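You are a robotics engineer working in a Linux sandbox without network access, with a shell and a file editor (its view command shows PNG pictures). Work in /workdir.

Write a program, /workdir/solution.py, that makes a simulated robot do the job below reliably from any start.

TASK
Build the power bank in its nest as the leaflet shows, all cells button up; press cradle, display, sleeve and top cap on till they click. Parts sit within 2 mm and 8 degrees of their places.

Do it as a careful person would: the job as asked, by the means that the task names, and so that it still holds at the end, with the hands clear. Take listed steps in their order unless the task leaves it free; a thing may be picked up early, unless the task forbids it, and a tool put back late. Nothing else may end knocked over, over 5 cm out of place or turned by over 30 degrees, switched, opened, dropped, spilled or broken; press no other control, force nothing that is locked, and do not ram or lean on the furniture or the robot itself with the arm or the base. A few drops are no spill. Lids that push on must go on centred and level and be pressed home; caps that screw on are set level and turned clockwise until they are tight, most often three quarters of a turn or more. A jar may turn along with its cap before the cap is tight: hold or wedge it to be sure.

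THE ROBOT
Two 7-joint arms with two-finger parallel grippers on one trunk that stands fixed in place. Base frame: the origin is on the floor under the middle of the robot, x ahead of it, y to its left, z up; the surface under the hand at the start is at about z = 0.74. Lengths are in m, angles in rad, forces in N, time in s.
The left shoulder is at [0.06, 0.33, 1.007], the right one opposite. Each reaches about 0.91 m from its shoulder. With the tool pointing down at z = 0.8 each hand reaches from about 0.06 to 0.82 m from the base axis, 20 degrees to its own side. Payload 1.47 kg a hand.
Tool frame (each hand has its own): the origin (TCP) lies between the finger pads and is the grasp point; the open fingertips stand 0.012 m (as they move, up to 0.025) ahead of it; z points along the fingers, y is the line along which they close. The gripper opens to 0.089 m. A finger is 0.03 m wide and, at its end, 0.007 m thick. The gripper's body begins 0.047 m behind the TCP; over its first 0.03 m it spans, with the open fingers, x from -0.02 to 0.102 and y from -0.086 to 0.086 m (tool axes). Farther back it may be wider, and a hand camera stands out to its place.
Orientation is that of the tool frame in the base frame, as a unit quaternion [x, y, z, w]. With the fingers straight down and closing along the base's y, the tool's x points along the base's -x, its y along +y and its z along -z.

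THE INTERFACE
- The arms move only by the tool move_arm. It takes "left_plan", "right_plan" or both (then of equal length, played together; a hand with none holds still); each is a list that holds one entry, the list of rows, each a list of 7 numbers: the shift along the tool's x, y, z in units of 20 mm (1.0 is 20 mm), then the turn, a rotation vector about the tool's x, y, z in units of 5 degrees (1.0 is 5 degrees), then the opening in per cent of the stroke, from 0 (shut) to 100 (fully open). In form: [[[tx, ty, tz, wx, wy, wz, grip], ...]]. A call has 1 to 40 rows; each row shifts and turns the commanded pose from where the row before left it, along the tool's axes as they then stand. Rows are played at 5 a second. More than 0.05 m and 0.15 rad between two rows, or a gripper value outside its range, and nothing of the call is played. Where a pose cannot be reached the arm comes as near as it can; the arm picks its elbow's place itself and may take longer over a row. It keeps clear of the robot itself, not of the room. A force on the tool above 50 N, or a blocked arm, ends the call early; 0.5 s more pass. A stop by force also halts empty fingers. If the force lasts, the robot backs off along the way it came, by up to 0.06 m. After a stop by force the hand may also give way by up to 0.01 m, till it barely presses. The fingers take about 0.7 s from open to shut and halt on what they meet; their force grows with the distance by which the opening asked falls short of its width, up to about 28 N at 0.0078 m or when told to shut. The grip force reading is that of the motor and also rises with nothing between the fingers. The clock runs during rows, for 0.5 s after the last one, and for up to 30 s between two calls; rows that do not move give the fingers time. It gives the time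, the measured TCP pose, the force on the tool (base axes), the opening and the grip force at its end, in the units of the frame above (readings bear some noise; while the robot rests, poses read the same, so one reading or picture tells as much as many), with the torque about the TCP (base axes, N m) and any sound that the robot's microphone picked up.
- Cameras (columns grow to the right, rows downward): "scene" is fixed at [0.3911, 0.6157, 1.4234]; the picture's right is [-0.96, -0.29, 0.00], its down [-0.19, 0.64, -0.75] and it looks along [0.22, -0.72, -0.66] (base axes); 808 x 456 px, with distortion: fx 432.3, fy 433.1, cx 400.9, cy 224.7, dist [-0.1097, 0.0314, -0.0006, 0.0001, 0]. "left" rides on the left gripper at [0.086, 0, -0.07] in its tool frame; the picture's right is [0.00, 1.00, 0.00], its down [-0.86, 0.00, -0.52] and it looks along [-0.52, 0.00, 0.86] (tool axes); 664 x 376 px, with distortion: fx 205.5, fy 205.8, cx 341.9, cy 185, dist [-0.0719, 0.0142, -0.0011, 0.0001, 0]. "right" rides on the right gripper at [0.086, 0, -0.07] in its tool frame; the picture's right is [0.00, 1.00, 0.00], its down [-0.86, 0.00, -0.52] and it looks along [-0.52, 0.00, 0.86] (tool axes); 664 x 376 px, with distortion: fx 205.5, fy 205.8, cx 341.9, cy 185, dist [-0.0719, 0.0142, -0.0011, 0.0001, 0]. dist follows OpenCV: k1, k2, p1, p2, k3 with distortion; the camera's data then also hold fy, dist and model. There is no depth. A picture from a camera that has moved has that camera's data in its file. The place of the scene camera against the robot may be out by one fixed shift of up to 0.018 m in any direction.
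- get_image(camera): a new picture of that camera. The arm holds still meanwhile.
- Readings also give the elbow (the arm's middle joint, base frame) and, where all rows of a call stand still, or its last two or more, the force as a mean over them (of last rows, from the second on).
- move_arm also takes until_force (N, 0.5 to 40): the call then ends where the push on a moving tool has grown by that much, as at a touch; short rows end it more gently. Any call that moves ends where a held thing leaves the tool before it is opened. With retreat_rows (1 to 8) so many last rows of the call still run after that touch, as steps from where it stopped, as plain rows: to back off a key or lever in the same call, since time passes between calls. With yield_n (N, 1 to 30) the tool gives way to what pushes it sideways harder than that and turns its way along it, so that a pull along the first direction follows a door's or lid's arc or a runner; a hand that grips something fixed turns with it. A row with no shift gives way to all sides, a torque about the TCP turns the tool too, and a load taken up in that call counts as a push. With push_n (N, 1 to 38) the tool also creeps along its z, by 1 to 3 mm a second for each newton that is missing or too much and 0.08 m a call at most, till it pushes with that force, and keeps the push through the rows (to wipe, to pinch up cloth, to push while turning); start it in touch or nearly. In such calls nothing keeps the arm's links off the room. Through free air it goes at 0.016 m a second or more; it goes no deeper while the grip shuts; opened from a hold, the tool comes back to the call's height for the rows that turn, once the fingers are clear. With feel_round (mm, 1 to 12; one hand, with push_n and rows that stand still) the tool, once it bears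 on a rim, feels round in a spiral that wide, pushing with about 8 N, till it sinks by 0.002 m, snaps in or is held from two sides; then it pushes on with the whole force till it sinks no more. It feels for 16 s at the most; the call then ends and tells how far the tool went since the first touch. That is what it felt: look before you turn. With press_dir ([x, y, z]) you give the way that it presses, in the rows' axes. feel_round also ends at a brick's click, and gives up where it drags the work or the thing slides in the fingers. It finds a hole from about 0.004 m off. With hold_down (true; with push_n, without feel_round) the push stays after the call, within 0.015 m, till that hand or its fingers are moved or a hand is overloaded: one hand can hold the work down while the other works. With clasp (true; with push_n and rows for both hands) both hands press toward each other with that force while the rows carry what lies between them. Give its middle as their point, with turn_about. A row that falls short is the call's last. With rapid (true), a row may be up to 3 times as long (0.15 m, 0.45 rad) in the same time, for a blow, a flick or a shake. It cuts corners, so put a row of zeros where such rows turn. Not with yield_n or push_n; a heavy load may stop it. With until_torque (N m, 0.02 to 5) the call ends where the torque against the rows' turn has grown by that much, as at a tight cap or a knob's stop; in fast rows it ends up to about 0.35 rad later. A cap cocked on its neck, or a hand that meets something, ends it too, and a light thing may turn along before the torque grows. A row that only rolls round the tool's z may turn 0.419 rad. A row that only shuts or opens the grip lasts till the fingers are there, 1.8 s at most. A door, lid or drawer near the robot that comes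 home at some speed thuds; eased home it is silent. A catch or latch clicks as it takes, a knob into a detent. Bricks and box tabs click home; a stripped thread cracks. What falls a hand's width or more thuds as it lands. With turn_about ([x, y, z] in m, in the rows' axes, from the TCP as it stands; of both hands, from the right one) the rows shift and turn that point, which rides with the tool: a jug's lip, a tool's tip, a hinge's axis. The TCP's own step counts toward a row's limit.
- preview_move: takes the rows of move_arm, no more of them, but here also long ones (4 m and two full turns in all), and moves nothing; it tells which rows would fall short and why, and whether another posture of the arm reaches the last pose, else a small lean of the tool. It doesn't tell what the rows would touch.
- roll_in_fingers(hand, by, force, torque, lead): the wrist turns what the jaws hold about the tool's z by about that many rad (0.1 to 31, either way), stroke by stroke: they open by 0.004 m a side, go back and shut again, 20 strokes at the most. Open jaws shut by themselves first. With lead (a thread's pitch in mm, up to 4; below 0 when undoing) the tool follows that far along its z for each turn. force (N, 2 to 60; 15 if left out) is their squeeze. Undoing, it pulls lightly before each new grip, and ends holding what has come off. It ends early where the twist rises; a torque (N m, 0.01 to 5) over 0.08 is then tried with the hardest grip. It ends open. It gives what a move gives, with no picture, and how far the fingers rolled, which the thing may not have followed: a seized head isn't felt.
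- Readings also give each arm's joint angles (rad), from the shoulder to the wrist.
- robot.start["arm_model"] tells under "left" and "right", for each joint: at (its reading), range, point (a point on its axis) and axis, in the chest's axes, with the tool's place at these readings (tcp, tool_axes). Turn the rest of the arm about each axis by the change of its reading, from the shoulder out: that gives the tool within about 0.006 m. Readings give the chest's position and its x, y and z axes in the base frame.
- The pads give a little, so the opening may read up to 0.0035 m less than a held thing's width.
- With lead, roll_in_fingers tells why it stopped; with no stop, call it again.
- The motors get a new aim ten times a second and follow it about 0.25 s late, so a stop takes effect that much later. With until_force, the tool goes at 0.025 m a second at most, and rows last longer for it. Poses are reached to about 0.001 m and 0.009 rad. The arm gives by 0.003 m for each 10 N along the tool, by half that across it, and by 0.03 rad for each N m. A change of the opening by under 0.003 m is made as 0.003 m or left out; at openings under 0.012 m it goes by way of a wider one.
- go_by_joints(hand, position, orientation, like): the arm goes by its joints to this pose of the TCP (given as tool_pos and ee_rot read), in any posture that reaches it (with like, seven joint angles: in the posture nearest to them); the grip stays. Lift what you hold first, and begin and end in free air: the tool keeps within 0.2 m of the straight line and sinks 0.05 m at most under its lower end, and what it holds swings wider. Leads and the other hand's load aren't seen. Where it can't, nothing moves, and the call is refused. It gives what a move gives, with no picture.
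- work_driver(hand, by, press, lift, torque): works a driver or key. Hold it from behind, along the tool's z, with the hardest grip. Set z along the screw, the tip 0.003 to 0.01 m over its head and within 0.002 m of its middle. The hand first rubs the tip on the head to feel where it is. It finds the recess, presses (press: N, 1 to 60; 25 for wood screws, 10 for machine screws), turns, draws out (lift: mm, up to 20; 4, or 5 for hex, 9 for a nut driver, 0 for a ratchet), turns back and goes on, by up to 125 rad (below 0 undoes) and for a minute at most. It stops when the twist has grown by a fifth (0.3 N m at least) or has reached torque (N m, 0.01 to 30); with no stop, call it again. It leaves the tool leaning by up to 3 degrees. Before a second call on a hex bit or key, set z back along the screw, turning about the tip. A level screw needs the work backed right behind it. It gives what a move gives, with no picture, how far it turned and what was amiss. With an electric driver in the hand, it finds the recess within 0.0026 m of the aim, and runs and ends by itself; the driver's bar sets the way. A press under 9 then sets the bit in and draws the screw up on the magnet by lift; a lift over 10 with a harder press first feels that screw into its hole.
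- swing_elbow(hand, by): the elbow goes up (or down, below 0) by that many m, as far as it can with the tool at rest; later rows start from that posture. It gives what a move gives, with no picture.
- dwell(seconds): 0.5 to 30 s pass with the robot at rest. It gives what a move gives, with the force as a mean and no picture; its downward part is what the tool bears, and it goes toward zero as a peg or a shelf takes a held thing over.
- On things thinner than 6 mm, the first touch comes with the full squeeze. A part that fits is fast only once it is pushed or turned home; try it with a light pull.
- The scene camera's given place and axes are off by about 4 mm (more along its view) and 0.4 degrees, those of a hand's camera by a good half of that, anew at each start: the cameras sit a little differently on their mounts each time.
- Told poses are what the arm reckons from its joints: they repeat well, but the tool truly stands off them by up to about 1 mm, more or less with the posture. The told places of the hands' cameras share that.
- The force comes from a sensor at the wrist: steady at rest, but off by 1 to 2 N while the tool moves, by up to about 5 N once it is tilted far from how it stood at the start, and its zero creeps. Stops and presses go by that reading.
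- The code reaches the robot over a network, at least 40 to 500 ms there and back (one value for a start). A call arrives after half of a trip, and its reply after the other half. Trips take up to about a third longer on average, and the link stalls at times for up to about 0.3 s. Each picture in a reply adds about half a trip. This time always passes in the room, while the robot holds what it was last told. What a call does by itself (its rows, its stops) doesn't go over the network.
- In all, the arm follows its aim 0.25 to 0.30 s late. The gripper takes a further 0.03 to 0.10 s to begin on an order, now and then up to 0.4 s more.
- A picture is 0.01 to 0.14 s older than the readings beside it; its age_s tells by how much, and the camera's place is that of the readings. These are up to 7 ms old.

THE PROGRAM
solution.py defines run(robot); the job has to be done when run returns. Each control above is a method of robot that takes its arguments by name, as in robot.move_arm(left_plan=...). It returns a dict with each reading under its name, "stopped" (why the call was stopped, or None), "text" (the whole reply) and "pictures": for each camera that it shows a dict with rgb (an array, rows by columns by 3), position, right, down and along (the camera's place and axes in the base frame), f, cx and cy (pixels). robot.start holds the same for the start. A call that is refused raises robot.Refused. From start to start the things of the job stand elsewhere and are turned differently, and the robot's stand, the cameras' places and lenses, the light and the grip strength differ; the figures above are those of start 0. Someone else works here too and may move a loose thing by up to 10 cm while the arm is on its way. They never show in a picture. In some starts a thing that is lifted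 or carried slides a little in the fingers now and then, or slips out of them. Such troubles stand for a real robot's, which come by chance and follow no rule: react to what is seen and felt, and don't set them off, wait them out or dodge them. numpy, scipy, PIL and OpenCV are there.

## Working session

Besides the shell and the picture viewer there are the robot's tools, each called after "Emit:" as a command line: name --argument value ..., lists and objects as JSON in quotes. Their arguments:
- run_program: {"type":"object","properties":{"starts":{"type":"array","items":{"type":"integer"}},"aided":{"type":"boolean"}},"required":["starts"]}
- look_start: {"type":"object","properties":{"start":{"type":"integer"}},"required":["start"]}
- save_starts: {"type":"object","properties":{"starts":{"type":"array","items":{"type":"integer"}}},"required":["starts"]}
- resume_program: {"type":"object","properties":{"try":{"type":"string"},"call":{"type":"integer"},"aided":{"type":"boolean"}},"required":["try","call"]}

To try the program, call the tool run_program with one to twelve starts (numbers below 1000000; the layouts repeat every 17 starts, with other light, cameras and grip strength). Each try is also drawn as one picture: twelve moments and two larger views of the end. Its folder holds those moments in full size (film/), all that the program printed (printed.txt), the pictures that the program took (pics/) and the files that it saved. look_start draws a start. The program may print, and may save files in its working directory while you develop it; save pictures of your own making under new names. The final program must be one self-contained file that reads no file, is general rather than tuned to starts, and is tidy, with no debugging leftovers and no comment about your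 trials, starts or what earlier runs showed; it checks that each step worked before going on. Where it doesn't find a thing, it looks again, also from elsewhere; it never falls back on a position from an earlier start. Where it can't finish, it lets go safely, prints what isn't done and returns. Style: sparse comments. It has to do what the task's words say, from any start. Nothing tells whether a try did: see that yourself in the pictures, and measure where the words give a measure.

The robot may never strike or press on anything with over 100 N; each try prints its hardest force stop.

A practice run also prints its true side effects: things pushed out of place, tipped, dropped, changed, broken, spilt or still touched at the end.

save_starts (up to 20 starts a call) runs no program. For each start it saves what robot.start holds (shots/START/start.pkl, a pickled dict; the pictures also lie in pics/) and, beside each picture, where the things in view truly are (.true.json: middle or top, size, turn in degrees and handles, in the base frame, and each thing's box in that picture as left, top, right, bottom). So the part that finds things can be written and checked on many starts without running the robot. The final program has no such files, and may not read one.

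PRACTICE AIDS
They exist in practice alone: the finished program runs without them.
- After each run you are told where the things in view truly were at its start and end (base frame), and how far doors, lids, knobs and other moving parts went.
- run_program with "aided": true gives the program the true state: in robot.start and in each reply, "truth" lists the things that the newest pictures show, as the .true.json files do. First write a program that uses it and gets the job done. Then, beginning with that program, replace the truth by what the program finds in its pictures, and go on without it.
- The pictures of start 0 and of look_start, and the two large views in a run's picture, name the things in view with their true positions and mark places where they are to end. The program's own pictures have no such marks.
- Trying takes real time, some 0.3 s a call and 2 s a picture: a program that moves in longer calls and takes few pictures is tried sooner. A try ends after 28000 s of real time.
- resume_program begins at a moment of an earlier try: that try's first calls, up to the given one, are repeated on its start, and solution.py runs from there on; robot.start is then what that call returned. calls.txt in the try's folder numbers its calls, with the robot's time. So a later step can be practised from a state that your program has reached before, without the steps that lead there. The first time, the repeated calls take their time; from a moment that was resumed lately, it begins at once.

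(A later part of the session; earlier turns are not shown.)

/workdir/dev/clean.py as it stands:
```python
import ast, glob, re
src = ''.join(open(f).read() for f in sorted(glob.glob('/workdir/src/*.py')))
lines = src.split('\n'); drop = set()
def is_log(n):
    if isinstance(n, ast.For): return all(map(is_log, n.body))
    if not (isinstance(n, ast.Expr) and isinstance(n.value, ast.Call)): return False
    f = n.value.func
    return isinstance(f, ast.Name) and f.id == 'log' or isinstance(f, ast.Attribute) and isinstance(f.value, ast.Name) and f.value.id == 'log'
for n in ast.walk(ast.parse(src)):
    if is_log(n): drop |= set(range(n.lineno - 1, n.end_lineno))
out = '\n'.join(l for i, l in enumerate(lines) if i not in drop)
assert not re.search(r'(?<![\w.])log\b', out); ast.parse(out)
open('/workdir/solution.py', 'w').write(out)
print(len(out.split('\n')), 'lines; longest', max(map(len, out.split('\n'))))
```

```bash
cd /workdir; cp -r src dev/src_v17; cat src/h_build.py
```

```text
# ---------------------------------------------------------------- the job

# In mm: the place in the frame of the support, the heights above it at which the part meets a rim, the height under
# which it is surely in, and the height from which it may be let slide home.
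Step = collections.namedtuple('Step', 'kind support place rims seated drop')
STEPS = [Step(PLATE, BASE, (0, 0, 9.8), (3.5,), 3.05, 2.8),
         Step(CRADLE, BASE, (0, 0, 9.8), (4,), 2.4, 0),
         *[Step(CELL, BASE, (x, y, 12.6), (65, 25), 19, 15) for x, y in SITES],
         Step(SPACER, BASE, (0, 0, 68.8), (9,), 2, 0),
         *[Step(BAR, SPACER, (0, y, 8.8), (11, 2), 1, 0) for y in (PITCH / 2, -PITCH / 2)],
         Step(BOARD, SPACER, (0, 0, 16.7), (3,), 1.4, 0),
         Step(DISPLAY, BOARD, (6, 0, 1.7), (2.5,), 2.2, 0),
         Step(BUTTON, BOARD, (28.9, 0, 1.7), (2.5,), 1.1, 0),
         Step(SLEEVE, SPACER, (0, 0, -59), (79, 68, 28), 4, 0),
         Step(CAP, SPACER, (0, 0, 19), (4,), 3, 0)]
CLICKING = (CRADLE, DISPLAY, SLEEVE, CAP)
# Places (x, y to the hand's own side) and pitches from which each hand looks over the table, in two rounds.
OUTLOOKS = (((0.42, 0.3, -10), (0.66, 0.3, -15), (0.66, 0.1, -15), (0.42, 0.1, -10)),
            ((0.34, 0.22, 0), (0.52, 0.38, -10), (0.68, 0.2, -25), (0.54, 0.18, -10), (0.54, 0.02, -10)))


class Builder:
    def __init__(self, robot):
        self.arms = [Arm(robot, 'left'), Arm(robot, 'right')]
        self.bench, self.nest, self.handled, self.stack, self.parked = None, None, None, [], set()

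    @property
    def clicked(self):
        return any(arm.clicks for arm in self.arms)

    def loose(self, kind):
        return [thing for thing in self.bench.all(kind) if thing not in self.stack]

    def open_steps(self):
        placed, listed = [thing.kind for thing in self.stack], [step.kind for step in STEPS]
        return [step for i, step in enumerate(STEPS) if listed[:i].count(step.kind) >= placed.count(step.kind)]

    def seat(self, step):
        support, = (thing for thing in self.stack if thing.kind is step.support)
        return support.T @ pose(np.multiply(step.place, MM))

    # ---- moving about

    def clear_of_all(self, arm, tool):
        points = gripper_corners(tool, 0.0)
        if arm.load:
            points = np.r_[points, apply(tool @ arm.held, arm.load.kind.shape.corners)]
        ceiling = self.bench.ceiling(arm.load) if self.stack else 0.83
        return raised(tool, max(0, ceiling - points[:, 2].min()))

    def travel(self, arm, tool, jaws=None):
        """Goes over everything to this pose, or to as far above it as is safe."""
        self.park(self.arms[arm is self.arms[0]])
        self.parked.discard(arm)
        self.fly(arm, tool, jaws)

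    def park(self, arm):
        if arm not in self.parked:
            self.fly(arm, downward((0.27, 0.42 * arm.side, 1.02), 100 * arm.side), None)
            self.parked.add(arm)

    def withdraw(self):
        for arm in self.arms:
            self.park(arm)
        for arm in self.arms:
            self.fly(arm, downward((0.28, 0.22 * arm.side, 1.02), 180), None)

    def fly(self, arm, tool, jaws):
        start, end = self.clear_of_all(arm, arm.aim), self.clear_of_all(arm, tool)
        near = norm(rotvec(inv(start) @ end)) < 0.3 and norm(end[:3, 3] - start[:3, 3]) < 0.12
        if near and arm.sure and abs(arm.joints[2]) < 0.15:
            return arm.go(start, start, end, jaws=jaws)
        joints, first, sag = arm.chain.solve(end, 0.015), arm.chain.solve(start, 0.015), 0
        if joints is None:
            raise Trouble('a pose is out of reach')
        if first is not None:
            way = [arm.chain.forward(first + share * (joints - first))[0] for share in np.linspace(0, 1, 9)]
            sag = max(0, max(self.clear_of_all(arm, T)[2, 3] - T[2, 3] for T in way) - 0.005)
        if start[2, 3] + sag > arm.aim[2, 3] + 0.003:
            arm.go(raised(start, sag))
        arm.by_joints(raised(end, sag), joints)
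        arm.go(end, jaws=jaws)

    def hover(self, arm, tool, point, distance, jaws=None):
        """Goes to a pose turned like the tool from which the camera looks steeply down on the point."""
        for slant, height in ((0.35, 1), (0.7, 1), (1.0, 1), (1.0, 0.8), (0.0, 1), (0.0, 0.8)):
            ray = unit(slant * (tool @ CAMERA)[:3, 2] + (1 - slant) * tool[:3, 2])
            view = pose(point - height * distance * ray - (tool @ CAMERA)[:3, 3]) @ tool
            view[:3, 3] += ray / min(ray[2], -0.6) * (self.clear_of_all(arm, view)[2, 3] - view[2, 3])
            view = self.clear_of_all(arm, view)
            leaflet = apply(self.bench.leaflet.T, dots(LEAFLET))
            roomy = clearance(view, STROKE, leaflet) > 0.015 and self.bench.has_room_for(view)
            if roomy and arm.chain.solve(view) is not None:
                return self.travel(arm, view, jaws)
        self.travel(arm, tool, jaws)

    # ---- looking

    def survey(self, outlooks):
        pictures = {}
        for arm in sorted(self.arms, key=lambda arm: arm in self.parked):
            for x, y, pitch in outlooks:
                self.travel(arm, downward((x, y * arm.side, 0.92), 180, pitch), None if arm.jaws == STROKE else STROKE)
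                pictures[arm.look()] = arm
        return pictures

    def calibrate(self, arm, pictures, nest_views=()):
        """Finds how the camera sits on its mount, from the open fingers and from opposite views of the nest."""
        fingers = []
        for picture in pictures:
            whole, picture.hand = picture.hand, apply(picture.tool, Shape(linkage_faces(picture.opening)).quads)
            match = fit(Shape(finger_faces(picture.opening)), picture.tool, [picture], (4, 4, 4, 0.3, 0.3, 0.3))
            fingers.append(offsets(CAMERA @ inv(picture.frame) @ match.T))
            picture.hand = whole
        fingers = twist(np.median(fingers, 0) * UNITS)
        seen = [CAMERA @ inv(picture.frame) @ self.observe(self.nest, [picture], (3, 3, 3, 1, 1, 1)).T
                for picture in nest_views]

        def misfit(x):
            error = twist(x * UNITS)
            nests = [picture.tool @ error @ T for picture, T in zip(nest_views, seen)]
            return np.concatenate([x / (3, 3, 3, 0.2, 0.2, 0.2),
                                   offsets(error @ fingers) / (0.12, 0.04, 0.15, 0.12, 0.3, 0.1),
                                   *(offsets(inv(a) @ b) / (0.15, 0.15, 1, 0.4, 0.4, 1)
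                                     for a, b in zip(nests, nests[1:]))])

        arm.mount = twist(least_squares(misfit, np.zeros(6)).x * UNITS) @ CAMERA
        log('calibrate', arm.hand, offsets(arm.mount @ inv(CAMERA)), quiet=True)
        for picture in (*pictures, *nest_views):
            picture.frame = picture.tool @ arm.mount

    def get_ready(self):
        """Calibrates the cameras and finds the nest and all the parts."""
        for arm in self.arms:
            arm.raise_elbow()
        pictures = self.survey(OUTLOOKS[0])
        own = {arm: [picture for picture in pictures if pictures[picture] is arm] for arm in self.arms}
        for arm in self.arms:
            self.calibrate(arm, own[arm])
        pictures = list(pictures)
        self.bench = Bench(pictures)
        for kind in KINDS:
            self.bench.search(kind, pictures)
        self.find_missing(pictures[:], {})
        if NEST in self.bench.missing():
            raise Trouble('the nest is not to be seen')
        self.nest, = self.bench.all(NEST)
        self.nest.T = self.nest.T @ spin('z', 180 * (self.nest.T[1, 0] > 0))
        for i, arm in enumerate(sorted(self.arms, key=lambda arm: arm in self.parked)):
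            views = []
            for yaw in (90, 270):
                self.travel(arm, arm.chain.within_reach(downward(self.nest.T[:3, 3] + 0.11 * UP, yaw) @ shift(-0.05)))
                views.append(arm.look())
            self.calibrate(arm, own[arm], views)
            seen = levelled(self.observe(self.nest, views, (3, 3, 3, 0, 0, 1)).T)
            log('nest', arm.hand, seen[:3, 3] / MM, round(yaw_of(seen), 2))
            self.nest.T = self.nest.T if i else seen
            arm.rebase(self.nest.T[:3, 3] - seen[:3, 3])
        self.bench.table = self.nest.T[2, 3] - MAT
        for thing in self.bench.things:
            thing.T = self.bench.settled(thing.kind, thing.T)
        self.bench.stands = [Thing(STANDS[kind], thing.T) for kind in STANDS for thing in self.bench.all(kind)]
        self.stack = [Thing(BASE, self.nest.T)]
        self.bench.things += self.stack
        self.bench.at_first = [Thing(thing.kind, thing.T) for thing in self.bench.things]

    def hunt(self, kind, pictures, hunches):
        """Looks from two sides at the likeliest place for a missing thing; tells whether it is there."""
        guess, bench = self.bench.likeliest(kind, pictures, hunches), self.bench
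        if not guess:
            return False
        arm = self.arms[int(guess.middle[1] < 0)]
        point = np.clip(guess.top + 0.06 * UP, (0.3, -0.4, 0), (bench.leaflet.T[0, 3] - 0.04, 0.4, 1))
        for yaw in (90, 270):
            self.travel(arm, arm.chain.within_reach(self.clear_of_all(arm, downward(point, yaw))), STROKE)
            pictures.append(arm.look())
        match = bench.examine(kind, [guess.T], bench.views(pictures), tumbled=True)
        level = bench.grounded(kind, match.T)
        askew = offsets(inv(level) @ match.T) / np.repeat([1, 8 if kind.small else 1], 3)
        thing = Thing(kind, level if norm(askew) < 1.8 + 0.4 * kind.small else match.T)
        thing.take_after(hunches)
        found = match.score > kind.good - 0.08 and not bench.is_taken(thing)
        log('HUNT', kind.name, found, round(float(match.score), 2), guess.middle / MM, round(tilt_of(guess.T)), thing.middle / MM, round(tilt_of(thing.T), 1))
        (bench.things if found else bench.decoys).append(thing if found else guess)
        return found

    def find_missing(self, pictures, hunches):
        for tries in range(3):
            if tries == 1 and self.bench.missing():
                pictures += self.survey(OUTLOOKS[1])
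            for kind in self.bench.missing():
                while kind in self.bench.missing() and self.hunt(kind, pictures, hunches.get(kind, [])):
                    pass

    def review(self, step):
        """Empties the hands and finds the loose things anew."""
        self.put_aside()
        pictures, bench, hunches = list(self.survey(OUTLOOKS[0])), self.bench, collections.defaultdict(list)
        bench.follow(self.nest, pictures)
        loose = [thing for thing in bench.things if thing not in (self.nest, *self.stack)]
        bench.things = [self.nest, *self.stack]
        views = bench.views(pictures)
        for thing in loose:
            if not thing.lost and thing is not self.handled:
                bench.confirm(thing, views)
        for thing in [thing for thing in loose if thing not in bench.things]:
            hunches[thing.kind] += [thing.T, bench.grounded(thing.kind, thing.T)]
        if step.kind in bench.missing():
            seated = Thing(step.kind, self.seat(step))
            seated.take_after(hunches[step.kind])
            bench.confirm(seated, views)
            hunches[step.kind].append(raised(seated.T, step.rims[-1] * MM))
        self.find_missing(pictures, hunches)

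    def observe(self, thing, pictures, leeway, starts=(), pivot=None):
        near = [other for other in self.bench.things if other is not thing and norm(other.middle - thing.middle) < 0.16]
        starts = starts or [thing.T]
        matches = [fit(thing.kind.shape, T, pictures, leeway, cover=quads_of(near), pivot=pivot) for T in starts]
        for match, T in zip(matches, starts):
            match.T = match.T @ spin('z', 0 if thing.kind.period else -yaw_of(inv(T) @ match.T))
            match.score -= 0.02 * (T is not starts[0]) + 0.1 * any(2 * match.contrast < m.contrast for m in matches)
        return best_of(matches)

    def recognise(self, thing, pictures, flat):
        """Fits a loose thing, which may lie otherwise than was thought."""
        kind = thing.kind
        starts = [kind.turned(thing.T, turn) for turn in LOOK_ALIKES.get(kind, ())]
        starts = [thing.T] + [self.bench.grounded(kind, T) if flat else T for T in starts]
        if kind.small:
            nudges = np.diag([2.5, 2.5, 3, 15, 15, 0] * UNITS)[:2 if flat else 5]
            starts += [pose(thing.middle) @ twist(nudge) @ pose(-thing.middle) @ thing.T
                       for nudge in (*nudges, *-nudges)]
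        leeway = (4, 4, 0.2, 0, 0, 30 if kind is BUTTON else 5) if flat else (4, 4, 2.5, 6, 6, 6)
        match = self.observe(thing, pictures, leeway, starts)
        if match.score < 0.8 * kind.good:
            starts = [shift(x, y) @ T for x, y in circle(0, 0, 0.007, 5) for T in starts]
            match = best_of([match, self.observe(thing, pictures, (4, 4, 1, 4, 4, 10), starts)])
        turn = rotvec(inv(thing.T) @ match.T)
        if kind.small and not flat and 0.15 < norm(turn) < 0.3:  # so small a thing's lean is not seen well
            match.T = kind.turned(match.T, twist(np.r_[0, 0, 0, -turn / 2]))
        return match

    def sight(self, thing, grasp):
        """Looks closely at a loose thing; gives the pictures if it lies as the grasp was planned for."""
        arm, kind, before = grasp.arm, thing.kind, thing.T
        self.hover(arm, thing.T @ grasp.hold, thing.top, 0.12, grasp.opening)
        pictures, flat = [arm.look()], self.bench.lies_flat(kind, thing.T)
        if not flat or tilt_of(arm.aim) < 150:
            self.travel(arm, thing.T @ grasp.hold)
            pictures.append(arm.look())
        match = self.recognise(thing, pictures, flat)
        log('sight', kind.name, round(float(match.score), 2), offsets(inv(before) @ match.T), apply(match.T, kind.shape.middle) / MM, tilt_of(match.T).round(1), len(pictures))
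        doubted = sum(norm(decoy.middle - thing.middle) < 0.008 for decoy in self.bench.decoys)
        if match.score < (0.7 - 0.15 * doubted) * kind.good or match.faint:
            self.bench.decoys.append(thing)
            raise Trouble(f'the {kind.name} is not where it was seen')
        thing.T, thing.score = self.bench.settled(kind, match.T) if flat else levelled(match.T), match.score
        return pictures if still_suits(grasp, before, thing.T) else None

    def check_ends(self, thing, match):
        if match.reversed:
            thing.turn_over()
            for arm in self.arms:
                if arm.load is thing:
                    arm.take(thing, inv(arm.T) @ thing.T)
            raise Trouble(f'the {thing.kind.name} is the other way round')

    def check_load(self, arm, picture):
        """Corrects the pose of what the hand holds, which may have slid down or swung in the fingers."""
        thing, tool = arm.load, picture.tool
        plumb = spin('y', np.degrees(np.arctan2(-tool[2, 0], -tool[2, 2])))
        thing.T, pads = tool @ arm.held, tool @ shift(z=tip_ahead(arm.opening) - 4 * MM) @ plumb
< truncated lines 275-461 >
...2 * MM, until_force=2)
        log('  on it', offsets(inv(tool) @ arm.T), arm.force)
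        arm.move(places[0] @ inv(start) @ arm.aim, stride=0.003, push_n=2)
        log('  slid', offsets(inv(places[0] @ hold) @ arm.T), arm.force, arm.stopped)
        arm.go(raised(arm.T, 0.02))
        self.hover(arm, tool, places[2][:3, 3], 0.12)
        match = self.observe(thing, [arm.look()], (4, 4, 0.5, 2, 2, 8), places)
        log('  then', round(float(match.score), 2), offsets(inv(start) @ match.T))
        if match.score < PLATE.good:
            raise Trouble(f'the {PLATE.name} is not where it was slid to')
        thing.T = self.bench.settled(PLATE, match.T)

    def slide(self, thing):
        """The plate is too thin to be taken off the mat, so it is slid till one end stands out over the mat's edge."""
        if tilt_of(thing.T) > 25 or thing.middle[2] < self.bench.table + MAT:
            raise Trouble(f'the {PLATE.name} cannot be taken hold of')
        for goal in Planner(self.bench, self.arms, thing).slide_way():
            log('SLIDE TO', goal[:2, 3] / MM, round(yaw_of(goal)))
            for _ in range(10):
                turn = wrap(yaw_of(goal) - yaw_of(thing.T), 180)
                way = (goal - thing.T)[:2, 3] @ goal[:2, 0] * np.sign(goal[:, 0] @ thing.T[:, 0]) / MM
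                if abs(turn) > 6:
                    self.nudge(thing, np.r_[0, 0, 0, 0, 0, np.clip(2.2 * turn, -40, 40)])
                elif abs(way) > 3:
                    self.nudge(thing, np.r_[np.clip(way + np.sign(way), -50, 50), 0, 0, 0, 0, 0])
                else:
                    break

    def put_aside(self):
        for arm in [arm for arm in self.arms if arm.load]:
            planner, hold = Planner(self.bench, [arm], arm.load, arm.T @ arm.held), inv(arm.held)
            hanging = (arm.T if tilt_of(arm.T) > 125 else spin('y', 180)) @ arm.held
            places = planner.free_stands() + planner.free_places(levelled(pose(R=hanging[:3, :3]), 60))
            costs = [min(planner.strain(arm, T, hold), 100) + 20 * (i >= len(planner.free_stands()))
                     + min(planner.crowding(raised(T, 4 * MM), hold, arm.width + 0.006, MM), 50)
                     for i, T in enumerate(places)]
            self.set_down(arm, places[np.argmin(costs)])

    def lower(self, arm, step, home):
        """Lowers the part to its place, feeling for the way at a rim; tells how many mm it stayed above it."""
        def height(T):
            return (T[2, 3] - home[2, 3]) / MM

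        points, end = Planner(self.bench, self.arms, arm.load).points, -4
        if step.kind is CELL:
            end = next((h for h in range(2, step.drop)
                        if clearance(raised(home, h * MM), arm.opening + 0.004, points) > 1.5 * MM), step.drop)
        for _ in step.rims:
            heights = [height(arm.aim)]
            while heights[-1] > end:
                near = any(-4 < heights[-1] - rim < 5 for rim in (*step.rims, 0))
                heights.append(max(end, heights[-1] - (1.3 if near else 4.5)))
            arm.move(*(raised(home, h * MM) for h in heights), until_force=3)
            log('lower', (arm.T[:3, 3] - home[:3, 3]) / MM, arm.force)
            before = height(arm.T)
            if before < step.seated or self.clicked and step.kind in CLICKING:
                break
            shaky = step.kind is CAP or step.kind is SLEEVE and before > 50  # a jolt here may upset the button
            if not (shaky and arm.probe()):
                arm.feel()
            log('FEEL', (arm.T[:3, 3] - home[:3, 3]) / MM, arm.force, arm.stopped[28:70])
            if height(arm.T) < step.seated + 0.3 or height(arm.T) > before - 1.5:
                break
            home = raised(arm.aim, -height(arm.aim) * MM)
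        return height(arm.T)

    def glance_at_button(self, picture):
        button, = self.bench.all(BUTTON)
        standing = self.observe(button, [picture], (1, 1, 1.5, 3, 3, 3))
        if self.or_toppled(button, button.T, standing, [picture], 0.1) is not standing:
            raise Trouble(f'the {BUTTON.name} seems to have toppled')

    def insert(self, arm, step, turn):
        """Brings the held part into its place, or so near to it that it can be pressed in."""
        def home():
            return self.seat(step) @ turn @ inv(arm.held)

        kind, start = step.kind, (step.rims[0] + 4) * MM
        for tries, (x, y) in enumerate([(0, 0)] + circle(0, 0, 0.8 * MM, 3)):
            top = np.r_[self.seat(step)[:2, 3], max(thing.top[2] for thing in self.stack)]
            self.hover(arm, home(), top, 0.14)
            picture = arm.look()
            self.check_load(arm, picture)
            self.track(step, [picture])
            if kind is CAP:
                self.glance_at_button(picture)
            above = self.clear_of_all(arm, raised(home(), start))
            arm.go(above, above, raised(home(), start))
            if kind is not CAP:
                self.check_load(arm, arm.look())
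            aim = shift(x, y) @ home()
            height = self.lower(arm, step, aim)
            astray = norm((arm.T - aim)[:2, 3]) > 3 * MM and kind not in (CELL, BAR, SLEEVE)
            if height < (4 if kind is BAR else step.seated + (2 if tries == 3 else 0.3)) and not astray:
                if kind in CLICKING and kind is not CAP and height < step.seated + 0.3 and not self.clicked:
                    arm.push(19 if kind is SLEEVE else 36, aim[2, 3] - 3 * MM)
                return
            arm.go(raised(arm.aim, 3 * MM), raised(aim, (height + 3) * MM), raised(aim, start), stride=0.004)
        raise Trouble(f'the {kind.name} does not go in')

    def across(self, arm, point):
        """The pose at this point that has the fingers down and closing across the power bank."""
        return downward(point, yaw_of(self.stack[-1].T) + 90 + 90 * arm.side)

    def press(self, arm, step, thing):
        """Presses a part home with the fingertips, rubbing it in if it lies on a rim; tells whether it got there."""
        kind = step.kind
        height = {PLATE: 0.0031, SPACER: 0.0104}.get(kind, kind.size[2])
        tool = self.across(arm, np.r_[thing.top[:2], self.seat(step)[2, 3] + height + tip_ahead(0)])
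        self.travel(arm, tool, 0.0)
        arm.move(raised(tool, -0.004), stride=2 * MM, until_force=3)
        log('TOUCH', (arm.T[:3, 3] - tool[:3, 3]) / MM, arm.force)

        def gap():
            return (arm.T[2, 3] - tool[2, 3]) / MM

        if (step.seated + 0.3 if kind in CLICKING else 1.3) < gap() < step.rims[-1] + 2:
            arm.feel()
            log('RUB', (arm.T[:3, 3] - tool[:3, 3]) / MM, arm.force, arm.stopped[28:70])
        if kind in CLICKING:
            if -1.5 < gap() < step.seated + 1 and not self.clicked:
                arm.push(38, tool[2, 3] - 3 * MM)
            return self.clicked
        if kind in (CELL, SPACER) and 1.3 < gap() < step.seated + 3:
            arm.push(20, tool[2, 3])
        return abs(gap()) < 1.3

    def press_sleeve(self, arm, step, sleeve):
        """Presses with the roots of the fingers. The sleeve latches only one way up and looks the same both ways,
        so without a click it is drawn off again as a thing that stands on its head."""
        sleeve.T = self.seat(step)
        tool = self.across(arm, sleeve.top - 0.038 * UP)
        self.travel(arm, tool, 0.058)
        arm.go(tool, stride=0.005, until_force=5)
        arm.move(jaws=0.038)
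        gripped = abs(arm.opening - SLEEVE.size[1]) < 3.5 * MM
        if gripped:
            arm.push(38, tool[2, 3] - 6 * MM)
        arm.go(tool, raised(tool, 0.041), jaws=0.054, stride=0.012)
        if gripped and not self.clicked:
            arm.move(jaws=0.038)
            log('REGRIP', round(arm.opening / MM, 1), arm.force)
            sleeve.turn_over()
            arm.take(sleeve, inv(arm.T) @ sleeve.T)
        arm.go(raised(tool, 0.126), stride=0.004 if arm.load else 0.02)
        return self.clicked

    # ---- the steps

    def route(self, step, thing):
        """The grasps that bring a part to its place or else to a better place, and whether it is the former."""
        goals = [self.seat(step) @ spin('z', yaw) for yaw in range(0, 360, step.kind.period or 45)]
        planner, drop = Planner(self.bench, self.arms, thing), step.drop * MM
        if any(arm.load for arm in self.arms):
            return planner.relay(goals, drop), True
        direct = planner.best(goals, drop) if tilt_of(thing.T) < 50 else []
        if cost_of(direct) < 10:
            return direct, True
        places = planner.free_stands() or planner.free_places(np.eye(4))
        detour = planner.lay(places)
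        then = detour and Planner(self.bench, self.arms, thing, detour[0].goal).best(goals, drop)
        if direct and cost_of(direct) < cost_of(then) + 6:
            return direct, True
        if then and (direct or cost_of(detour) < 22):
            return detour, False
        long = step.kind in (CELL, SLEEVE)
        relay = planner.relay(goals, drop) if long else planner.relay(places[:24:2] if places[4:] else places)
        if cost_of(relay) < cost_of(detour) + cost_of(then):
            return relay, long
        return detour or planner.shuffle(), False

    def plan(self, step):
        """The handiest part for this step, with its route."""
        def awkward(thing):
            distance, tilt = norm((thing.middle - self.nest.middle)[:2]), tilt_of(thing.T)
            return thing.stuck, distance < 0.04 and tilt < 5, tilt > 20 and distance > 0.07, distance

        for thing in sorted(self.loose(step.kind), key=awkward):
            grasps, direct = self.route(step, thing)
            if grasps or step.kind is PLATE:
                return thing, grasps, direct
        why = 'cannot be taken hold of' if self.loose(step.kind) else 'is not to be seen'
        raise Trouble(f'the {step.kind.name} {why}')

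    def centred(self, step, thing):
        error = apply(inv(self.seat(step)), thing.middle)[:2] / MM
        return np.abs(error).max() < 1.9 if step.kind is CAP else norm(error) < 3.5

    def check_cap(self, arm, step, cap):
        """The cap also clicks with its lip outside the sleeve, and then cannot be drawn off with one hand."""
        self.hover(arm, arm.aim, cap.top, 0.13)
        cap.T = self.observe(cap, [arm.look()], (1, 1, 1.5, 3, 3, 3), [self.seat(step)]).T
        log('clicked cap', offsets(inv(self.seat(step)) @ cap.T))
        if norm((cap.T - self.seat(step))[:2, 3]) > 2.5 * MM:
            raise RuntimeError(f'the {CAP.name} has clicked beside its place')

    def finish(self, arm, step, thing):
        """Checks a part that was let go at its place and presses it if need be; tells whether it is home."""
        kind = step.kind
        seen = (kind not in CLICKING or kind is CAP and not self.clicked) and self.inspect(arm, step, thing)
        done, seat = self.clicked if kind in CLICKING else seen, self.seat(step)
        trust = {PLATE: 1, SPACER: 1, BAR: 1, BOARD: 0.5}.get(kind, 0) * done
        error = offsets(inv(seat) @ thing.T) * (1, 1, 0, 0, 0, 1) * trust
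        if not done and self.centred(step, thing) and kind not in (BOARD, BUTTON):
            done = (self.press_sleeve if kind is SLEEVE else self.press)(arm, step, thing)
        if done and kind is CAP:
            self.check_cap(arm, step, thing)
        if done:
            thing.T = seat @ twist(error * UNITS)
            self.stack.append(thing)
        return done

    def button_stays(self):
        """The button stands loose in its socket, so its step is gone over again before the cap hides it."""
        button, = self.bench.all(BUTTON)
        if any(norm((cap.middle - button.middle)[:2]) < 0.06 and cap.top[2] > button.top[2]
               for cap in self.loose(CAP)):
            return True
        self.stack.remove(button)
        return self.advance(self.open_steps()[0])

    def advance(self, step):
        """One go at a step; tells whether the part is in its place by now."""
        for thing in self.loose(step.kind):
            error = inv(self.seat(step)) @ thing.T
            askew = max(tilt_of(error), abs(wrap(yaw_of(error), step.kind.period or 1)))
            near = norm(error[:2, 3]) < 3.5 * MM and askew < 6 and error[2, 3] < (step.seated + 2) * MM
            if near or step.kind is CAP and self.clicked:
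                arm = min(self.arms, key=lambda arm: arm in self.parked)
                self.hover(arm, self.across(arm, thing.top), thing.top, 0.13)
                if self.finish(arm, step, thing):
                    return True
        if step.kind is CAP and not self.button_stays():
            return False
        thing, grasps, direct = self.plan(step)
        self.handled = thing
        if not grasps:
            self.slide(thing)
            return False
        first, arm, goal = grasps[0], grasps[-1].arm, grasps[-1].goal
        turn = inv(self.seat(step)) @ goal
        for grasp, T in zip(grasps, (thing.T, goal)): log('grasp', grasp.arm.hand, 'direct' if direct else 'STAGE', round(grasp.cost, 1), grasp.hold[:3, 3] / MM, round(180 - tilt_of(T @ grasp.hold)), round(grasp.width / MM))
        if not first.arm.load and not self.fetch(thing, first):
            return False
        if len(grasps) > 1:
            self.hand_over(*grasps)
        if not direct:
            self.set_down(arm, goal)
            return False
        self.insert(arm, step, turn)
        self.release(arm, 0.004)
        done = self.finish(arm, step, thing)
        if not done and step.kind is not SLEEVE:
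            raise Trouble(f'the {step.kind.name} is not home')
        return done

    def build(self):
        """Works through the steps, looking over the table again after each mishap."""
        mishaps, goes, in_doubt, most = 0, 0, False, 0
        while self.open_steps() and mishaps < 12 and goes < 32:
            goes += 1
            try:
                if not self.stack:
                    self.get_ready()
                step = self.open_steps()[0]
                if in_doubt:
                    self.review(step)
                in_doubt = False
                log.save(self)
                if self.advance(step):
                    self.arms[0].clicks = self.arms[1].clicks = 0
                if len(self.stack) > most:
                    mishaps, goes, most = 0, 0, len(self.stack)
            except Trouble as trouble:
                print(f'{trouble}; looking again')
                log('TROUBLE', trouble)
                mishaps, in_doubt = mishaps + 1, True


def run(robot):
    builder = Builder(robot)
    for action in (builder.build, builder.put_aside, builder.withdraw):
        try:
            action()
        except Exception as error:
            log.trace()
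            print(f'stopped: {error!r}')
    left = [step.kind.name for step in builder.open_steps()]
    print('not done: ' + ', '.join(left) if left else 'the power bank is built')
```

```bash
cd /workdir; cat src/e_arm.py; cat dev/mk.sh; cat dev/hdr.py
```

```text
# ---------------------------------------------------------------- one arm

CAMERA = shift(0.086, 0, -0.07) @ spin('y', -31.13) @ spin('z', 90)
GIVE = 0.5 * MM  # for each newton


class Chain:
    """An arm's kinematics, solved with the elbow straight above the line from shoulder to wrist."""

    def __init__(self, start, hand):
        model = start['arm_model'][hand]
        chest = pose(start['chest position'], np.array(start['chest axes']).T)
        self.zero, self.limits = np.array(model['at']), np.array(model['range'])
        self.points = apply(chest, model['point'])
        self.axes = np.array([unit(chest[:3, :3] @ axis) for axis in model['axis']])
        self.tool = chest @ pose(model['tcp'], np.array(model['tool_axes']).T)
        self.shoulder = self.points[0]

    def forward(self, joints):
        turns = Rotation.from_rotvec(self.axes * (joints - self.zero)[:, None]).as_matrix()
        T, points, axes = np.eye(4), [], []
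        for turn, point, axis in zip(turns, self.points, self.axes):
            points.append(T[:3, :3] @ point + T[:3, 3])
            axes.append(T[:3, :3] @ axis)
            T = T @ pose(point - turn @ point, turn)
        return T @ self.tool, np.array(points), np.array(axes)

    def solve(self, T, stretch=0.0):
        """Joint angles for this tool pose, or None if it is not comfortably in reach."""
        wrist = T[:3, 3] - 0.247 * T[:3, 2] - self.shoulder
        if not 0.2 < norm(wrist) < 0.725 + stretch:
            return None
        joints = np.array([np.arctan2(wrist[1], wrist[0]) * np.sign(self.axes[0, 2]), 0.2, 0, 1.9, 0, 1.1, 0])
        now, _, axes = self.forward(joints)
        joints[6] = np.radians(yaw_of(inv(now) @ T)) * np.sign(axes[6] @ now[:3, 2])
        free = [0, 1, 3, 4, 5, 6]
        for _ in range(30):
            now, points, axes = self.forward(joints)
            error = np.r_[T[:3, 3] - now[:3, 3], 0.3 * rotvec(T @ inv(now))]
            if norm(error) < 2e-4:
                joints[6] = wrap(joints[6], 2 * np.pi)
                room = min(*(joints - self.limits[:, 0]), *(self.limits[:, 1] - joints), 2.4 - abs(joints[4]),
                           joints[5] + 0.05, 10 * (0.66 - norm(points[5] - self.shoulder)))
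                return joints if room > 0.2 - 10 * stretch else None
            jacobian = np.vstack([np.cross(axes, now[:3, 3] - points).T, 0.3 * axes.T])[:, free]
            step = jacobian.T @ np.linalg.solve(jacobian @ jacobian.T + 5e-5 * np.eye(6), error)
            joints[free] += step * min(1, 0.5 / np.abs(step).max())
        return None

    def within_reach(self, T):
        inward = unit((self.shoulder - T[:3, 3]) * (1, 1, 0))
        nearer = (pose(inward * way) @ T for way in np.arange(0, 0.1, 0.01))
        return next((pulled for pulled in nearer if self.solve(raised(pulled, 0.01)) is not None), T)


class Arm:
    """`aim` is the pose that the robot was last told (a guess unless `sure`), `load` the thing in the hand, `held`
    its pose there (`taken` at first) and `bias` what makes this arm's readings agree with the other's."""

    def __init__(self, robot, hand):
        self.robot, self.hand = robot, hand
        self.side = 1 if hand == 'left' else -1
        self.chain = Chain(robot.start, hand)
        self.mount, self.bias = CAMERA, np.zeros(3)
        self.clicks, self.load, self.held, self.taken, self.width = 0, None, None, None, 0.0
        self.read(robot.start)
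        self.aim, self.sure, self.jaws = self.T.copy(), False, min(self.opening, STROKE)

    def read(self, reply):
        hand = self.hand
        self.T = pose(self.bias + reply[hand + '_tool_pos'], Rotation.from_quat(reply[hand + '_ee_rot']).as_matrix())
        self.joints = np.array(reply[hand + '_joint angles'])
        self.force = np.array(reply[hand + '_contact_force'])
        self.opening = reply[hand + '_opening']
        self.stopped = reply['stopped'] or ''
        self.clicks += len(re.findall('click|snap', reply['text']))

    def rebase(self, offset):
        self.bias, self.T, self.aim = self.bias + offset, pose(offset) @ self.T, pose(offset) @ self.aim

    def take(self, thing, held):
        self.load, self.held, self.taken, self.width = thing, held, held, self.opening

    def check_hold(self):
        if self.load and ('left the tool' in self.stopped or self.opening < max(0.4 * self.width, self.width - 0.006)):
            thing, self.load = self.load, None
            thing.T, thing.lost = self.T @ self.held, True
            raise Trouble(f'the {thing.kind.name} slipped out of the fingers')

    def play(self, poses, **options):
        """One call of move_arm through these poses; gives those that are left after a stop."""
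        poses = [self.aim] + poses
        steps = [inv(a) @ b for a, b in zip(poses, poses[1:])]
        rows = [[*(s[:3, 3] / 0.02).tolist(), *(rotvec(s) / np.radians(5)).tolist(), 100 * self.jaws / STROKE]
                for s in steps]
        try:
            self.read(self.robot.move_arm(**{self.hand + '_plan': [np.round(rows, 6).tolist()]}, **options))
        except self.robot.Refused as refusal:
            raise Trouble(f'a move was refused: {refusal}') from None
        row = re.search(r'row (\d+)', self.stopped)
        row = min(int(row[1]), len(rows)) if row else len(rows)
        self.aim, way = poses[row].copy(), poses[row][:3, 3] - poses[row - 1][:3, 3]
        if "row's line" in self.stopped:
            self.aim[:3, 3] += way * (way @ (self.T[:3, 3] - self.aim[:3, 3])) / (way @ way + 1e-14)
        lag = offsets(inv(self.aim) @ self.T)
        adrift = max(norm(lag[:3]) / 5, norm(lag[3:]) / 1.7) * (norm(self.force) < 2)
        if adrift > 3 and not options:
            self.stopped = self.stopped or 'a pose is out of reach'
        if 'push_n' in options:
            self.aim, self.sure = pose(-GIVE * self.force) @ self.T, False
        elif adrift > 1 or self.stopped and "row's line" not in self.stopped:
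            self.aim, self.sure = self.T.copy(), False
        self.check_hold()
        return poses[row:]

    def move(self, *stations, jaws=None, stride=0.03, **options):
        """Sets the jaws, then goes straight from station to station; tells whether it got there."""
        poses = []
        if jaws is not None:
            self.jaws, poses = float(np.clip(jaws, 0, STROKE)), [self.aim] * 2
        for start, end in zip((self.aim, *stations), stations):
            way, turn = end[:3, 3] - start[:3, 3], rotvec(inv(start) @ end)
            n = max(1, int(np.ceil(max(norm(way) / stride, norm(turn) / 0.12) - 1e-6)))
            poses += [pose(way * i / n) @ start @ twist(np.r_[0, 0, 0, turn * i / n]) for i in range(1, n + 1)]
        rest = self.play(poses[:40], **options) + poses[40:]
        if 'left the tool' in self.stopped or poses[40:] and not self.stopped:
            return self.move(*rest, stride=stride, **options)
        return not self.stopped

    def go(self, *stations, **options):
        if not self.move(*stations, **options):
            raise Trouble(f'the {self.hand} arm was stopped: {self.stopped}')

    def by_joints(self, T, joints, splits=2):
        """Goes by the joints; a way that the robot refuses is tried in two halves."""
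        try:
            self.read(self.robot.go_by_joints(hand=self.hand, position=(T[:3, 3] - self.bias).tolist(),
                                              orientation=Rotation.from_matrix(T[:3, :3]).as_quat().tolist(),
                                              like=joints.tolist()))
        except self.robot.Refused:
            if not splits:
                return self.go(T)
            halfway = (self.joints + joints) / 2
            between = self.chain.forward(halfway)[0]
            self.by_joints(raised(between, max(0, min(T[2, 3], self.T[2, 3]) - between[2, 3])), halfway, splits - 1)
            return self.by_joints(T, joints, splits - 1)
        self.sure = norm(T[:3, 3] - self.T[:3, 3]) < 3 * MM and not self.stopped
        self.aim = (T if self.sure else self.T).copy()
        self.check_hold()
        if self.stopped and 'left the tool' not in self.stopped:
            raise Trouble(f'the {self.hand} arm was stopped: {self.stopped}')

    def raise_elbow(self):
        with contextlib.suppress(self.robot.Refused):
            self.read(self.robot.swing_elbow(hand=self.hand, by=0.15))
        log('elbow', np.degrees(self.joints), self.stopped)

    def trim(self, height):
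        """Corrects the small error with which a height was reached."""
        for _ in range(3):
            if 0.3 * MM < abs(height - self.T[2, 3]) < 2 * MM:
                self.move(raised(self.aim, 0.7 * (height - self.T[2, 3])))

    def probe(self):
        """Seeks the way past a rim by light, straight touches round this spot; tells whether the load sank."""
        start, level = raised(self.aim, self.T[2, 3] - self.aim[2, 3]), self.T[2, 3]
        for x, y in [(0, 0), *circle(0, 0, 0.7 * MM, 6), *circle(0, 0, 1.4 * MM, 10)]:
            lifted, spot = raised(self.aim, level + 2.5 * MM - self.aim[2, 3]), shift(x, y) @ start
            self.move(lifted, raised(spot, 2.5 * MM), raised(spot, -2.5 * MM), stride=1.7 * MM)
            log('  probe', np.array([x, y]) / MM, (self.T - start)[:3, 3] / MM, self.force)
            if self.T[2, 3] < level - 1.4 * MM:
                return True
        self.move(raised(self.aim, 5 * MM), raised(start, 2.5 * MM), start, stride=1.7 * MM)
        return False

    def feel(self):
        self.play([self.aim] * 2, push_n=4, feel_round=2.5, press_dir=(-self.aim[2, :3]).tolist())

    def push(self, force, floor):
        """Presses down till a click, this force or this height, leaning against the way in which the arm gives."""
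        clicks, idle = self.clicks, self.force.clip(-0.5, 0.5)
        out = unit((self.T[:3, 3] - self.chain.shoulder) * (1, 1, 0))
        lean = Rotation.from_rotvec(-0.004 * np.cross(out, UP)).as_matrix()
        for _ in range(12):
            stride = min(4 * MM, GIVE * (41 - self.force[2]))
            way = -stride * (UP + 0.3 * out) + 0.25 * MM * (self.force - idle) * (1, 1, 0)
            self.move(pose(self.aim[:3, 3] + way, lean @ self.aim[:3, :3]))
            log('  push', (self.T[:3, 3] - (0, 0, floor)) / MM, round(180 - tilt_of(self.T), 1), self.force, self.clicks - clicks, self.stopped)
            if self.stopped or self.clicks > clicks or self.force[2] > force or self.T[2, 3] < floor:
                break
        self.move(self.T, stride=0.012)

    def ease_out(self):
        """Draws out a thing that sits tight by a light, steady pull; tells whether it came free."""
        start = self.T[2, 3]
        for waits in range(100):
            self.move(raised(self.aim, GIVE * np.clip(10.5 + self.force[2], -4, 10)), stride=2 * MM)
            log('  ease', round((self.T[2, 3] - start) / MM, 1), self.force, round(self.opening / MM, 1), quiet=waits % 4)
            if waits and self.force[2] > -2.5:
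                return True
            if not 0.1 * (waits - 10) < (self.T[2, 3] - start) / MM < 32:
                break
            self.read(self.robot.dwell(seconds=15))
        return False

    def look(self):
        data = self.robot.get_image(camera=self.hand)['pictures'][self.hand]
        axes = Rotation.from_matrix(np.array([data['right'], data['down'], data['along']]).T).as_matrix()
        return Picture(data, pose(self.T[:3, 3], axes @ CAMERA[:3, :3].T), self.mount, self.opening)
#!/bin/bash
# mk.sh ["run_startS:call ..."] [extra.py]
cd /workdir; cat src/*.py dev/hdr.py > solution.py
echo "STATE = '${1:-}'.split()" >> solution.py
[ -n "$2" ] && cat $2 >> solution.py
python3 -c "import solution" && rm -rf __pycache__


import sys, os, pickle, time, traceback
np.set_printoptions(precision=2, suppress=True, linewidth=250)
cv2.setNumThreads(1)
DEV = {}
class Rec:
    def __init__(s, robot):
        s._r = robot; s.start = robot.start; s.Refused = robot.Refused; s.n = 0; s.t = 0
        s.f = open('log.pkl', 'wb'); s._log('start', {}, robot.start)
    def _log(s, name, kw, r):
        d = {k: v for k, v in r.items() if k != 'pictures'}; s.t = r.get('t', s.t)
        d['pictures'] = {c: {k: v for k, v in p.items() if k != 'rgb'} for c, p in r.get('pictures', {}).items()}
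        pickle.dump((s.n, name, kw, d), s.f); s.f.flush()
        for l in r.get('text', '').split('\n'):
            if 'heard' in l and name != 'start': log('   >>>', l)
    def __getattr__(s, name):
        def f(**kw):
            try: r = getattr(s._r, name)(**kw)
            except s.Refused as e: log('   >>> REFUSED', name, e); raise
            s.n += 1; s._log(name, kw, r); return r
        return f
def log(*a, quiet=False):
    with open('quiet.txt' if quiet else 'dev.txt', 'a') as f: print('%4d %5.0f' % (DEV['r'].n, DEV['r'].t), *a, file=f)
    if a[0] == 'TROUBLE':
        DEV['troubles'] = DEV.get('troubles', 0) + 1
        if DEV['troubles'] >= DEV.get('max', 99): raise RuntimeError('enough')
def _save(b):
    ts = b.bench.things; d = lambda t: dict(vars(t), kind=t.kind.name)
    if not os.path.exists('first.pkl'): pickle.dump([dict(vars(p), light=np.round(255 * (p.light / 255) ** (1 / GAMMA)).astype(np.uint8)) for p in b.bench.first_pictures], open('first.pkl', 'wb'))
    pickle.dump(dict(call=DEV['r'].n, bench={k: v.T if k == 'leaflet' else [] if k == 'first_pictures' else [d(t) for t in v] if k in ('things', 'decoys', 'at_first') else [(next(q.name for q in STANDS if STANDS[q] is t.kind), t.T) for t in v] if k == 'stands' else v for k, v in vars(b.bench).items()}, stack=[ts.index(t) for t in b.stack],
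        arms=[dict(bias=a.bias, mount=a.mount, aim=a.aim, jaws=a.jaws, chain=vars(a.chain)) for a in b.arms], parked=[a in b.parked for a in b.arms]), open('state%d.pkl' % DEV['r'].n, 'wb'))
    log('== STEP', STEPS.index(b.open_steps()[0]), b.open_steps()[0].kind.name, 'cpu', round(time.process_time()))
log.save = _save
log.trace = lambda: log(traceback.format_exc())
def restore(b, f):
    s = pickle.load(open(f, 'rb')); K = {k.name: k for k in (*KINDS, BASE)}
    def thing(d):
        t = Thing(K[d['kind']], d['T']); vars(t).update(dict(d, kind=t.kind)); return t
    b.bench = Bench.__new__(Bench); b.bench.failed = []; vars(b.bench).update(s['bench']); b.bench.leaflet = Thing(LEAFLET, b.bench.leaflet)
    b.bench.things, b.bench.decoys = [thing(d) for d in b.bench.things], [thing(d) for d in b.bench.decoys]
    b.bench.stands = [Thing(STANDS[K[x[0]]], x[1]) for x in b.bench.stands if isinstance(x, tuple)]
    folder = os.path.dirname(f); b.bench.first_pictures = []
    first = min((int(x[5:-4]), x) for x in os.listdir(folder) if x.startswith('state'))[1]
    b.bench.at_first = [thing(d) for d in s['bench'].get('at_first') or pickle.load(open(folder + '/' + first, 'rb'))['bench']['things']]
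    for d in pickle.load(open(folder + '/first.pkl', 'rb')):
        p = Picture.__new__(Picture); vars(p).update(dict(d, light=255 * (d['light'].astype(np.float32) / 255) ** GAMMA)); b.bench.first_pictures.append(p)
    b.stack = [b.bench.things[i] for i in s['stack']]; b.nest, = b.bench.all(NEST)
    for a, d, p in zip(b.arms, s['arms'], s['parked']):
        a.rebase(d['bias']); a.mount, a.aim, a.jaws = d['mount'], d['aim'], d['jaws']; vars(a.chain).update(d['chain'])
        if p: b.parked.add(a)
    DEV['r'].n = s['call']
_observe, _init, _run = Builder.observe, Builder.__init__, run
def observe(self, thing, pictures, *a, **k):
    m = _observe(self, thing, pictures, *a, **k); fr = sys._getframe(1)
    while fr.f_code.co_name.startswith('<'): fr = fr.f_back
    with open('obs.pkl', 'ab') as f: pickle.dump(dict(call=DEV['r'].n, kind=thing.kind.name, T0=thing.T, T=m.T, score=m.score, who=fr.f_code.co_name, mounts={a.hand: a.mount for a in self.arms}, others=[(t.kind.name, t.T) for t in self.bench.things if t is not thing]), f)
    return m
def init(self, robot):
    _init(self, robot)
    files = ['/workdir/runs/%s/state%s.pkl' % tuple(s.split(':')) for s in STATE]
    if STATE: restore(self, min(files, key=lambda f: sum(norm(a.T - d['aim']) for a, d in zip(self.arms, pickle.load(open(f, 'rb'))['arms']))))
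Builder.observe, Builder.__init__ = observe, init
def run(robot):
    if 'arm_model' not in robot.start: robot.start['arm_model'] = pickle.load(open('/workdir/shots/0/start.pkl', 'rb'))['arm_model']
    DEV['r'] = Rec.__new__(Rec); DEV['r'].__init__(robot)
    _run(DEV['r'])
    log('END cpu', round(time.process_time()))
```

```bash
cd /workdir; python3 dev/clean.py; python3 dev/flake.py solution.py; grep -n "log" solution.py | head; awk 'length>120' solution.py | wc -l; wc -l solution.py; cp solution.py dev/clean_v17.py
```

```text
2353 lines; longest 120
unused []
unused methods []
unused attrs set()
835:    glow, grey = np.log(total), ramp(np.maximum(np.maximum(r, g), b), 0.48, 0.41)
947:                ratio = np.log((now.clip(0) + 0.03) / (then.clip(0) + 0.03))
1073:        outlines, _ = cv2.findContours(cv2.morphologyEx(green.astype(np.uint8), cv2.MORPH_CLOSE, np.ones((5, 5))),
0
2352 solution.py
```

Emit:
run_program --starts '[190,191]'

```text
start 190: the program ran to its end; ended at 1036 s after 650 calls; force stops 0; side effects: none; picture: runs/069_start190/film.png
truly, at the start (base frame, m): contact plate middle [0.495, 0.095, 0.755], turned -90.0 degrees; lithium cell middle [0.571, 0.04, 0.778], turned -30.0 degrees; lithium cell middle [0.548, 0.088, 0.778], turned -88.0 degrees; lithium cell middle [0.699, 0.077, 0.778], turned -116.0 degrees; lithium cell middle [0.622, -0.334, 0.778], turned 42.0 degrees; lithium cell middle [0.69, 0.004, 0.778], turned 117.0 degrees; lithium cell middle [0.564, -0.166, 0.778], turned 149.0 degrees; lithium cell middle [0.614, -0.187, 0.778], turned 80.0 degrees; lithium cell middle [0.581, -0.421, 0.749], turned 177.0 degrees; cell spacer middle [0.65, 0.095, 0.756], turned -90.0 degrees;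 contact bar middle [0.485, 0.22, 0.758], turned -90.0 degrees; contact bar middle [0.53, 0.22, 0.758], turned -90.0 degrees; charging board middle [0.6, 0.22, 0.76], turned -90.0 degrees; power button cap middle [0.723, 0.01, 0.751], turned 55.0 degrees; cell cradle middle [0.68, -0.083, 0.76], turned 179.0 degrees; charge display middle [0.718, 0.318, 0.745], turned 83.0 degrees
truly, at the end (base frame, m): lithium cell middle [0.561, -0.004, 0.791], turned -46.0 degrees; lithium cell middle [0.581, -0.004, 0.791], turned -90.0 degrees; lithium cell middle [0.56, -0.065, 0.791], turned 67.0 degrees; lithium cell middle [0.561, -0.025, 0.791], turned 113.0 degrees; lithium cell middle [0.561, -0.045, 0.791], turned 135.0 degrees; cell spacer middle [0.571, -0.035, 0.825], turned -90.0 degrees; contact bar middle [0.564, -0.035, 0.829], turned -90.0 degrees; contact bar middle [0.581, -0.035, 0.828], turned -90.0 degrees; charging board middle [0.6, 0.22, 0.76], turned -90.0 degrees; power button cap middle [0.723, 0.01, 0.751], turned 56.0 degrees; cell cradle middle [0.57, -0.035, 0.77], turned -90.0 degrees; charge display middle [0.718, 0.318, 0.745], turned 83.0 degrees; metal sleeve middle [0.45, -0.187, 0.769], turned -139.0 degrees; top cap middle [0.497, -0.029, 0.753], turned -105.0 degrees; power bank base middle [0.57, -0.035, 0.755], turned -90.0 degrees
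the contact bar is not home; looking again
the contact bar was missed; looking again
the contact bar was missed; looking again
the contact bar cannot be taken hold of; looking again
the contact bar cannot be taken hold of; looking again
the contact bar cannot be taken hold of; looking again
the contact bar cannot be taken hold of; looking again
the contact bar cannot be taken hold of; looking again
the contact bar cannot be taken hold of; looking again
the contact bar cannot be taken hold of; looking again
the contact bar cannot be taken hold of; looking again
the contact bar cannot be taken hold of; looking again
not done: contact bar, charging board, display, button, sleeve, top cap

start 191: the program ran to its end; ended at 994 s after 573 calls; force stops 0; side effects: none; picture: runs/069_start191/film.png
truly, at the start (base frame, m): contact plate middle [0.545, 0.045, 0.755], turned -90.0 degrees; lithium cell middle [0.775, -0.095, 0.778], turned 146.0 degrees; lithium cell middle [0.761, -0.001, 0.778], turned -5.0 degrees; lithium cell middle [0.786, -0.193, 0.778], turned -55.0 degrees; lithium cell middle [0.692, -0.359, 0.778], turned 8.0 degrees; lithium cell middle [0.753, -0.134, 0.778], turned 126.0 degrees; lithium cell middle [0.623, -0.222, 0.778], turned 160.0 degrees; lithium cell middle [0.718, -0.127, 0.778], turned 13.0 degrees; lithium cell middle [0.606, -0.321, 0.778], turned -102.0 degrees; cell spacer middle [0.747, 0.129, 0.756], turned -40.0 degrees; contact bar middle [0.535, 0.17, 0.758], turned -90.0 degrees; contact bar middle [0.58, 0.17, 0.758], turned -90.0 degrees; charging board middle [0.65, 0.17, 0.76], turned -90.0 degrees; cell cradle middle [0.642, 0.059, 0.76], turned 158.0 degrees; charge display middle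 [0.646, 0.236, 0.751], turned 112.0 degrees; metal sleeve middle [0.54, -0.196, 0.769], turned 115.0 degrees
truly, at the end (base frame, m): cell spacer middle [0.62, -0.085, 0.825], turned -89.0 degrees; charging board middle [0.62, -0.085, 0.837], turned -89.0 degrees; power button cap middle [0.621, -0.114, 0.838], turned 83.0 degrees; charge display middle [0.62, -0.091, 0.838], turned 91.0 degrees; metal sleeve middle [0.62, -0.085, 0.797], turned 91.0 degrees; top cap middle [0.62, -0.085, 0.841], turned -89.0 degrees
the cell does not go in; looking again
the power bank is built
```

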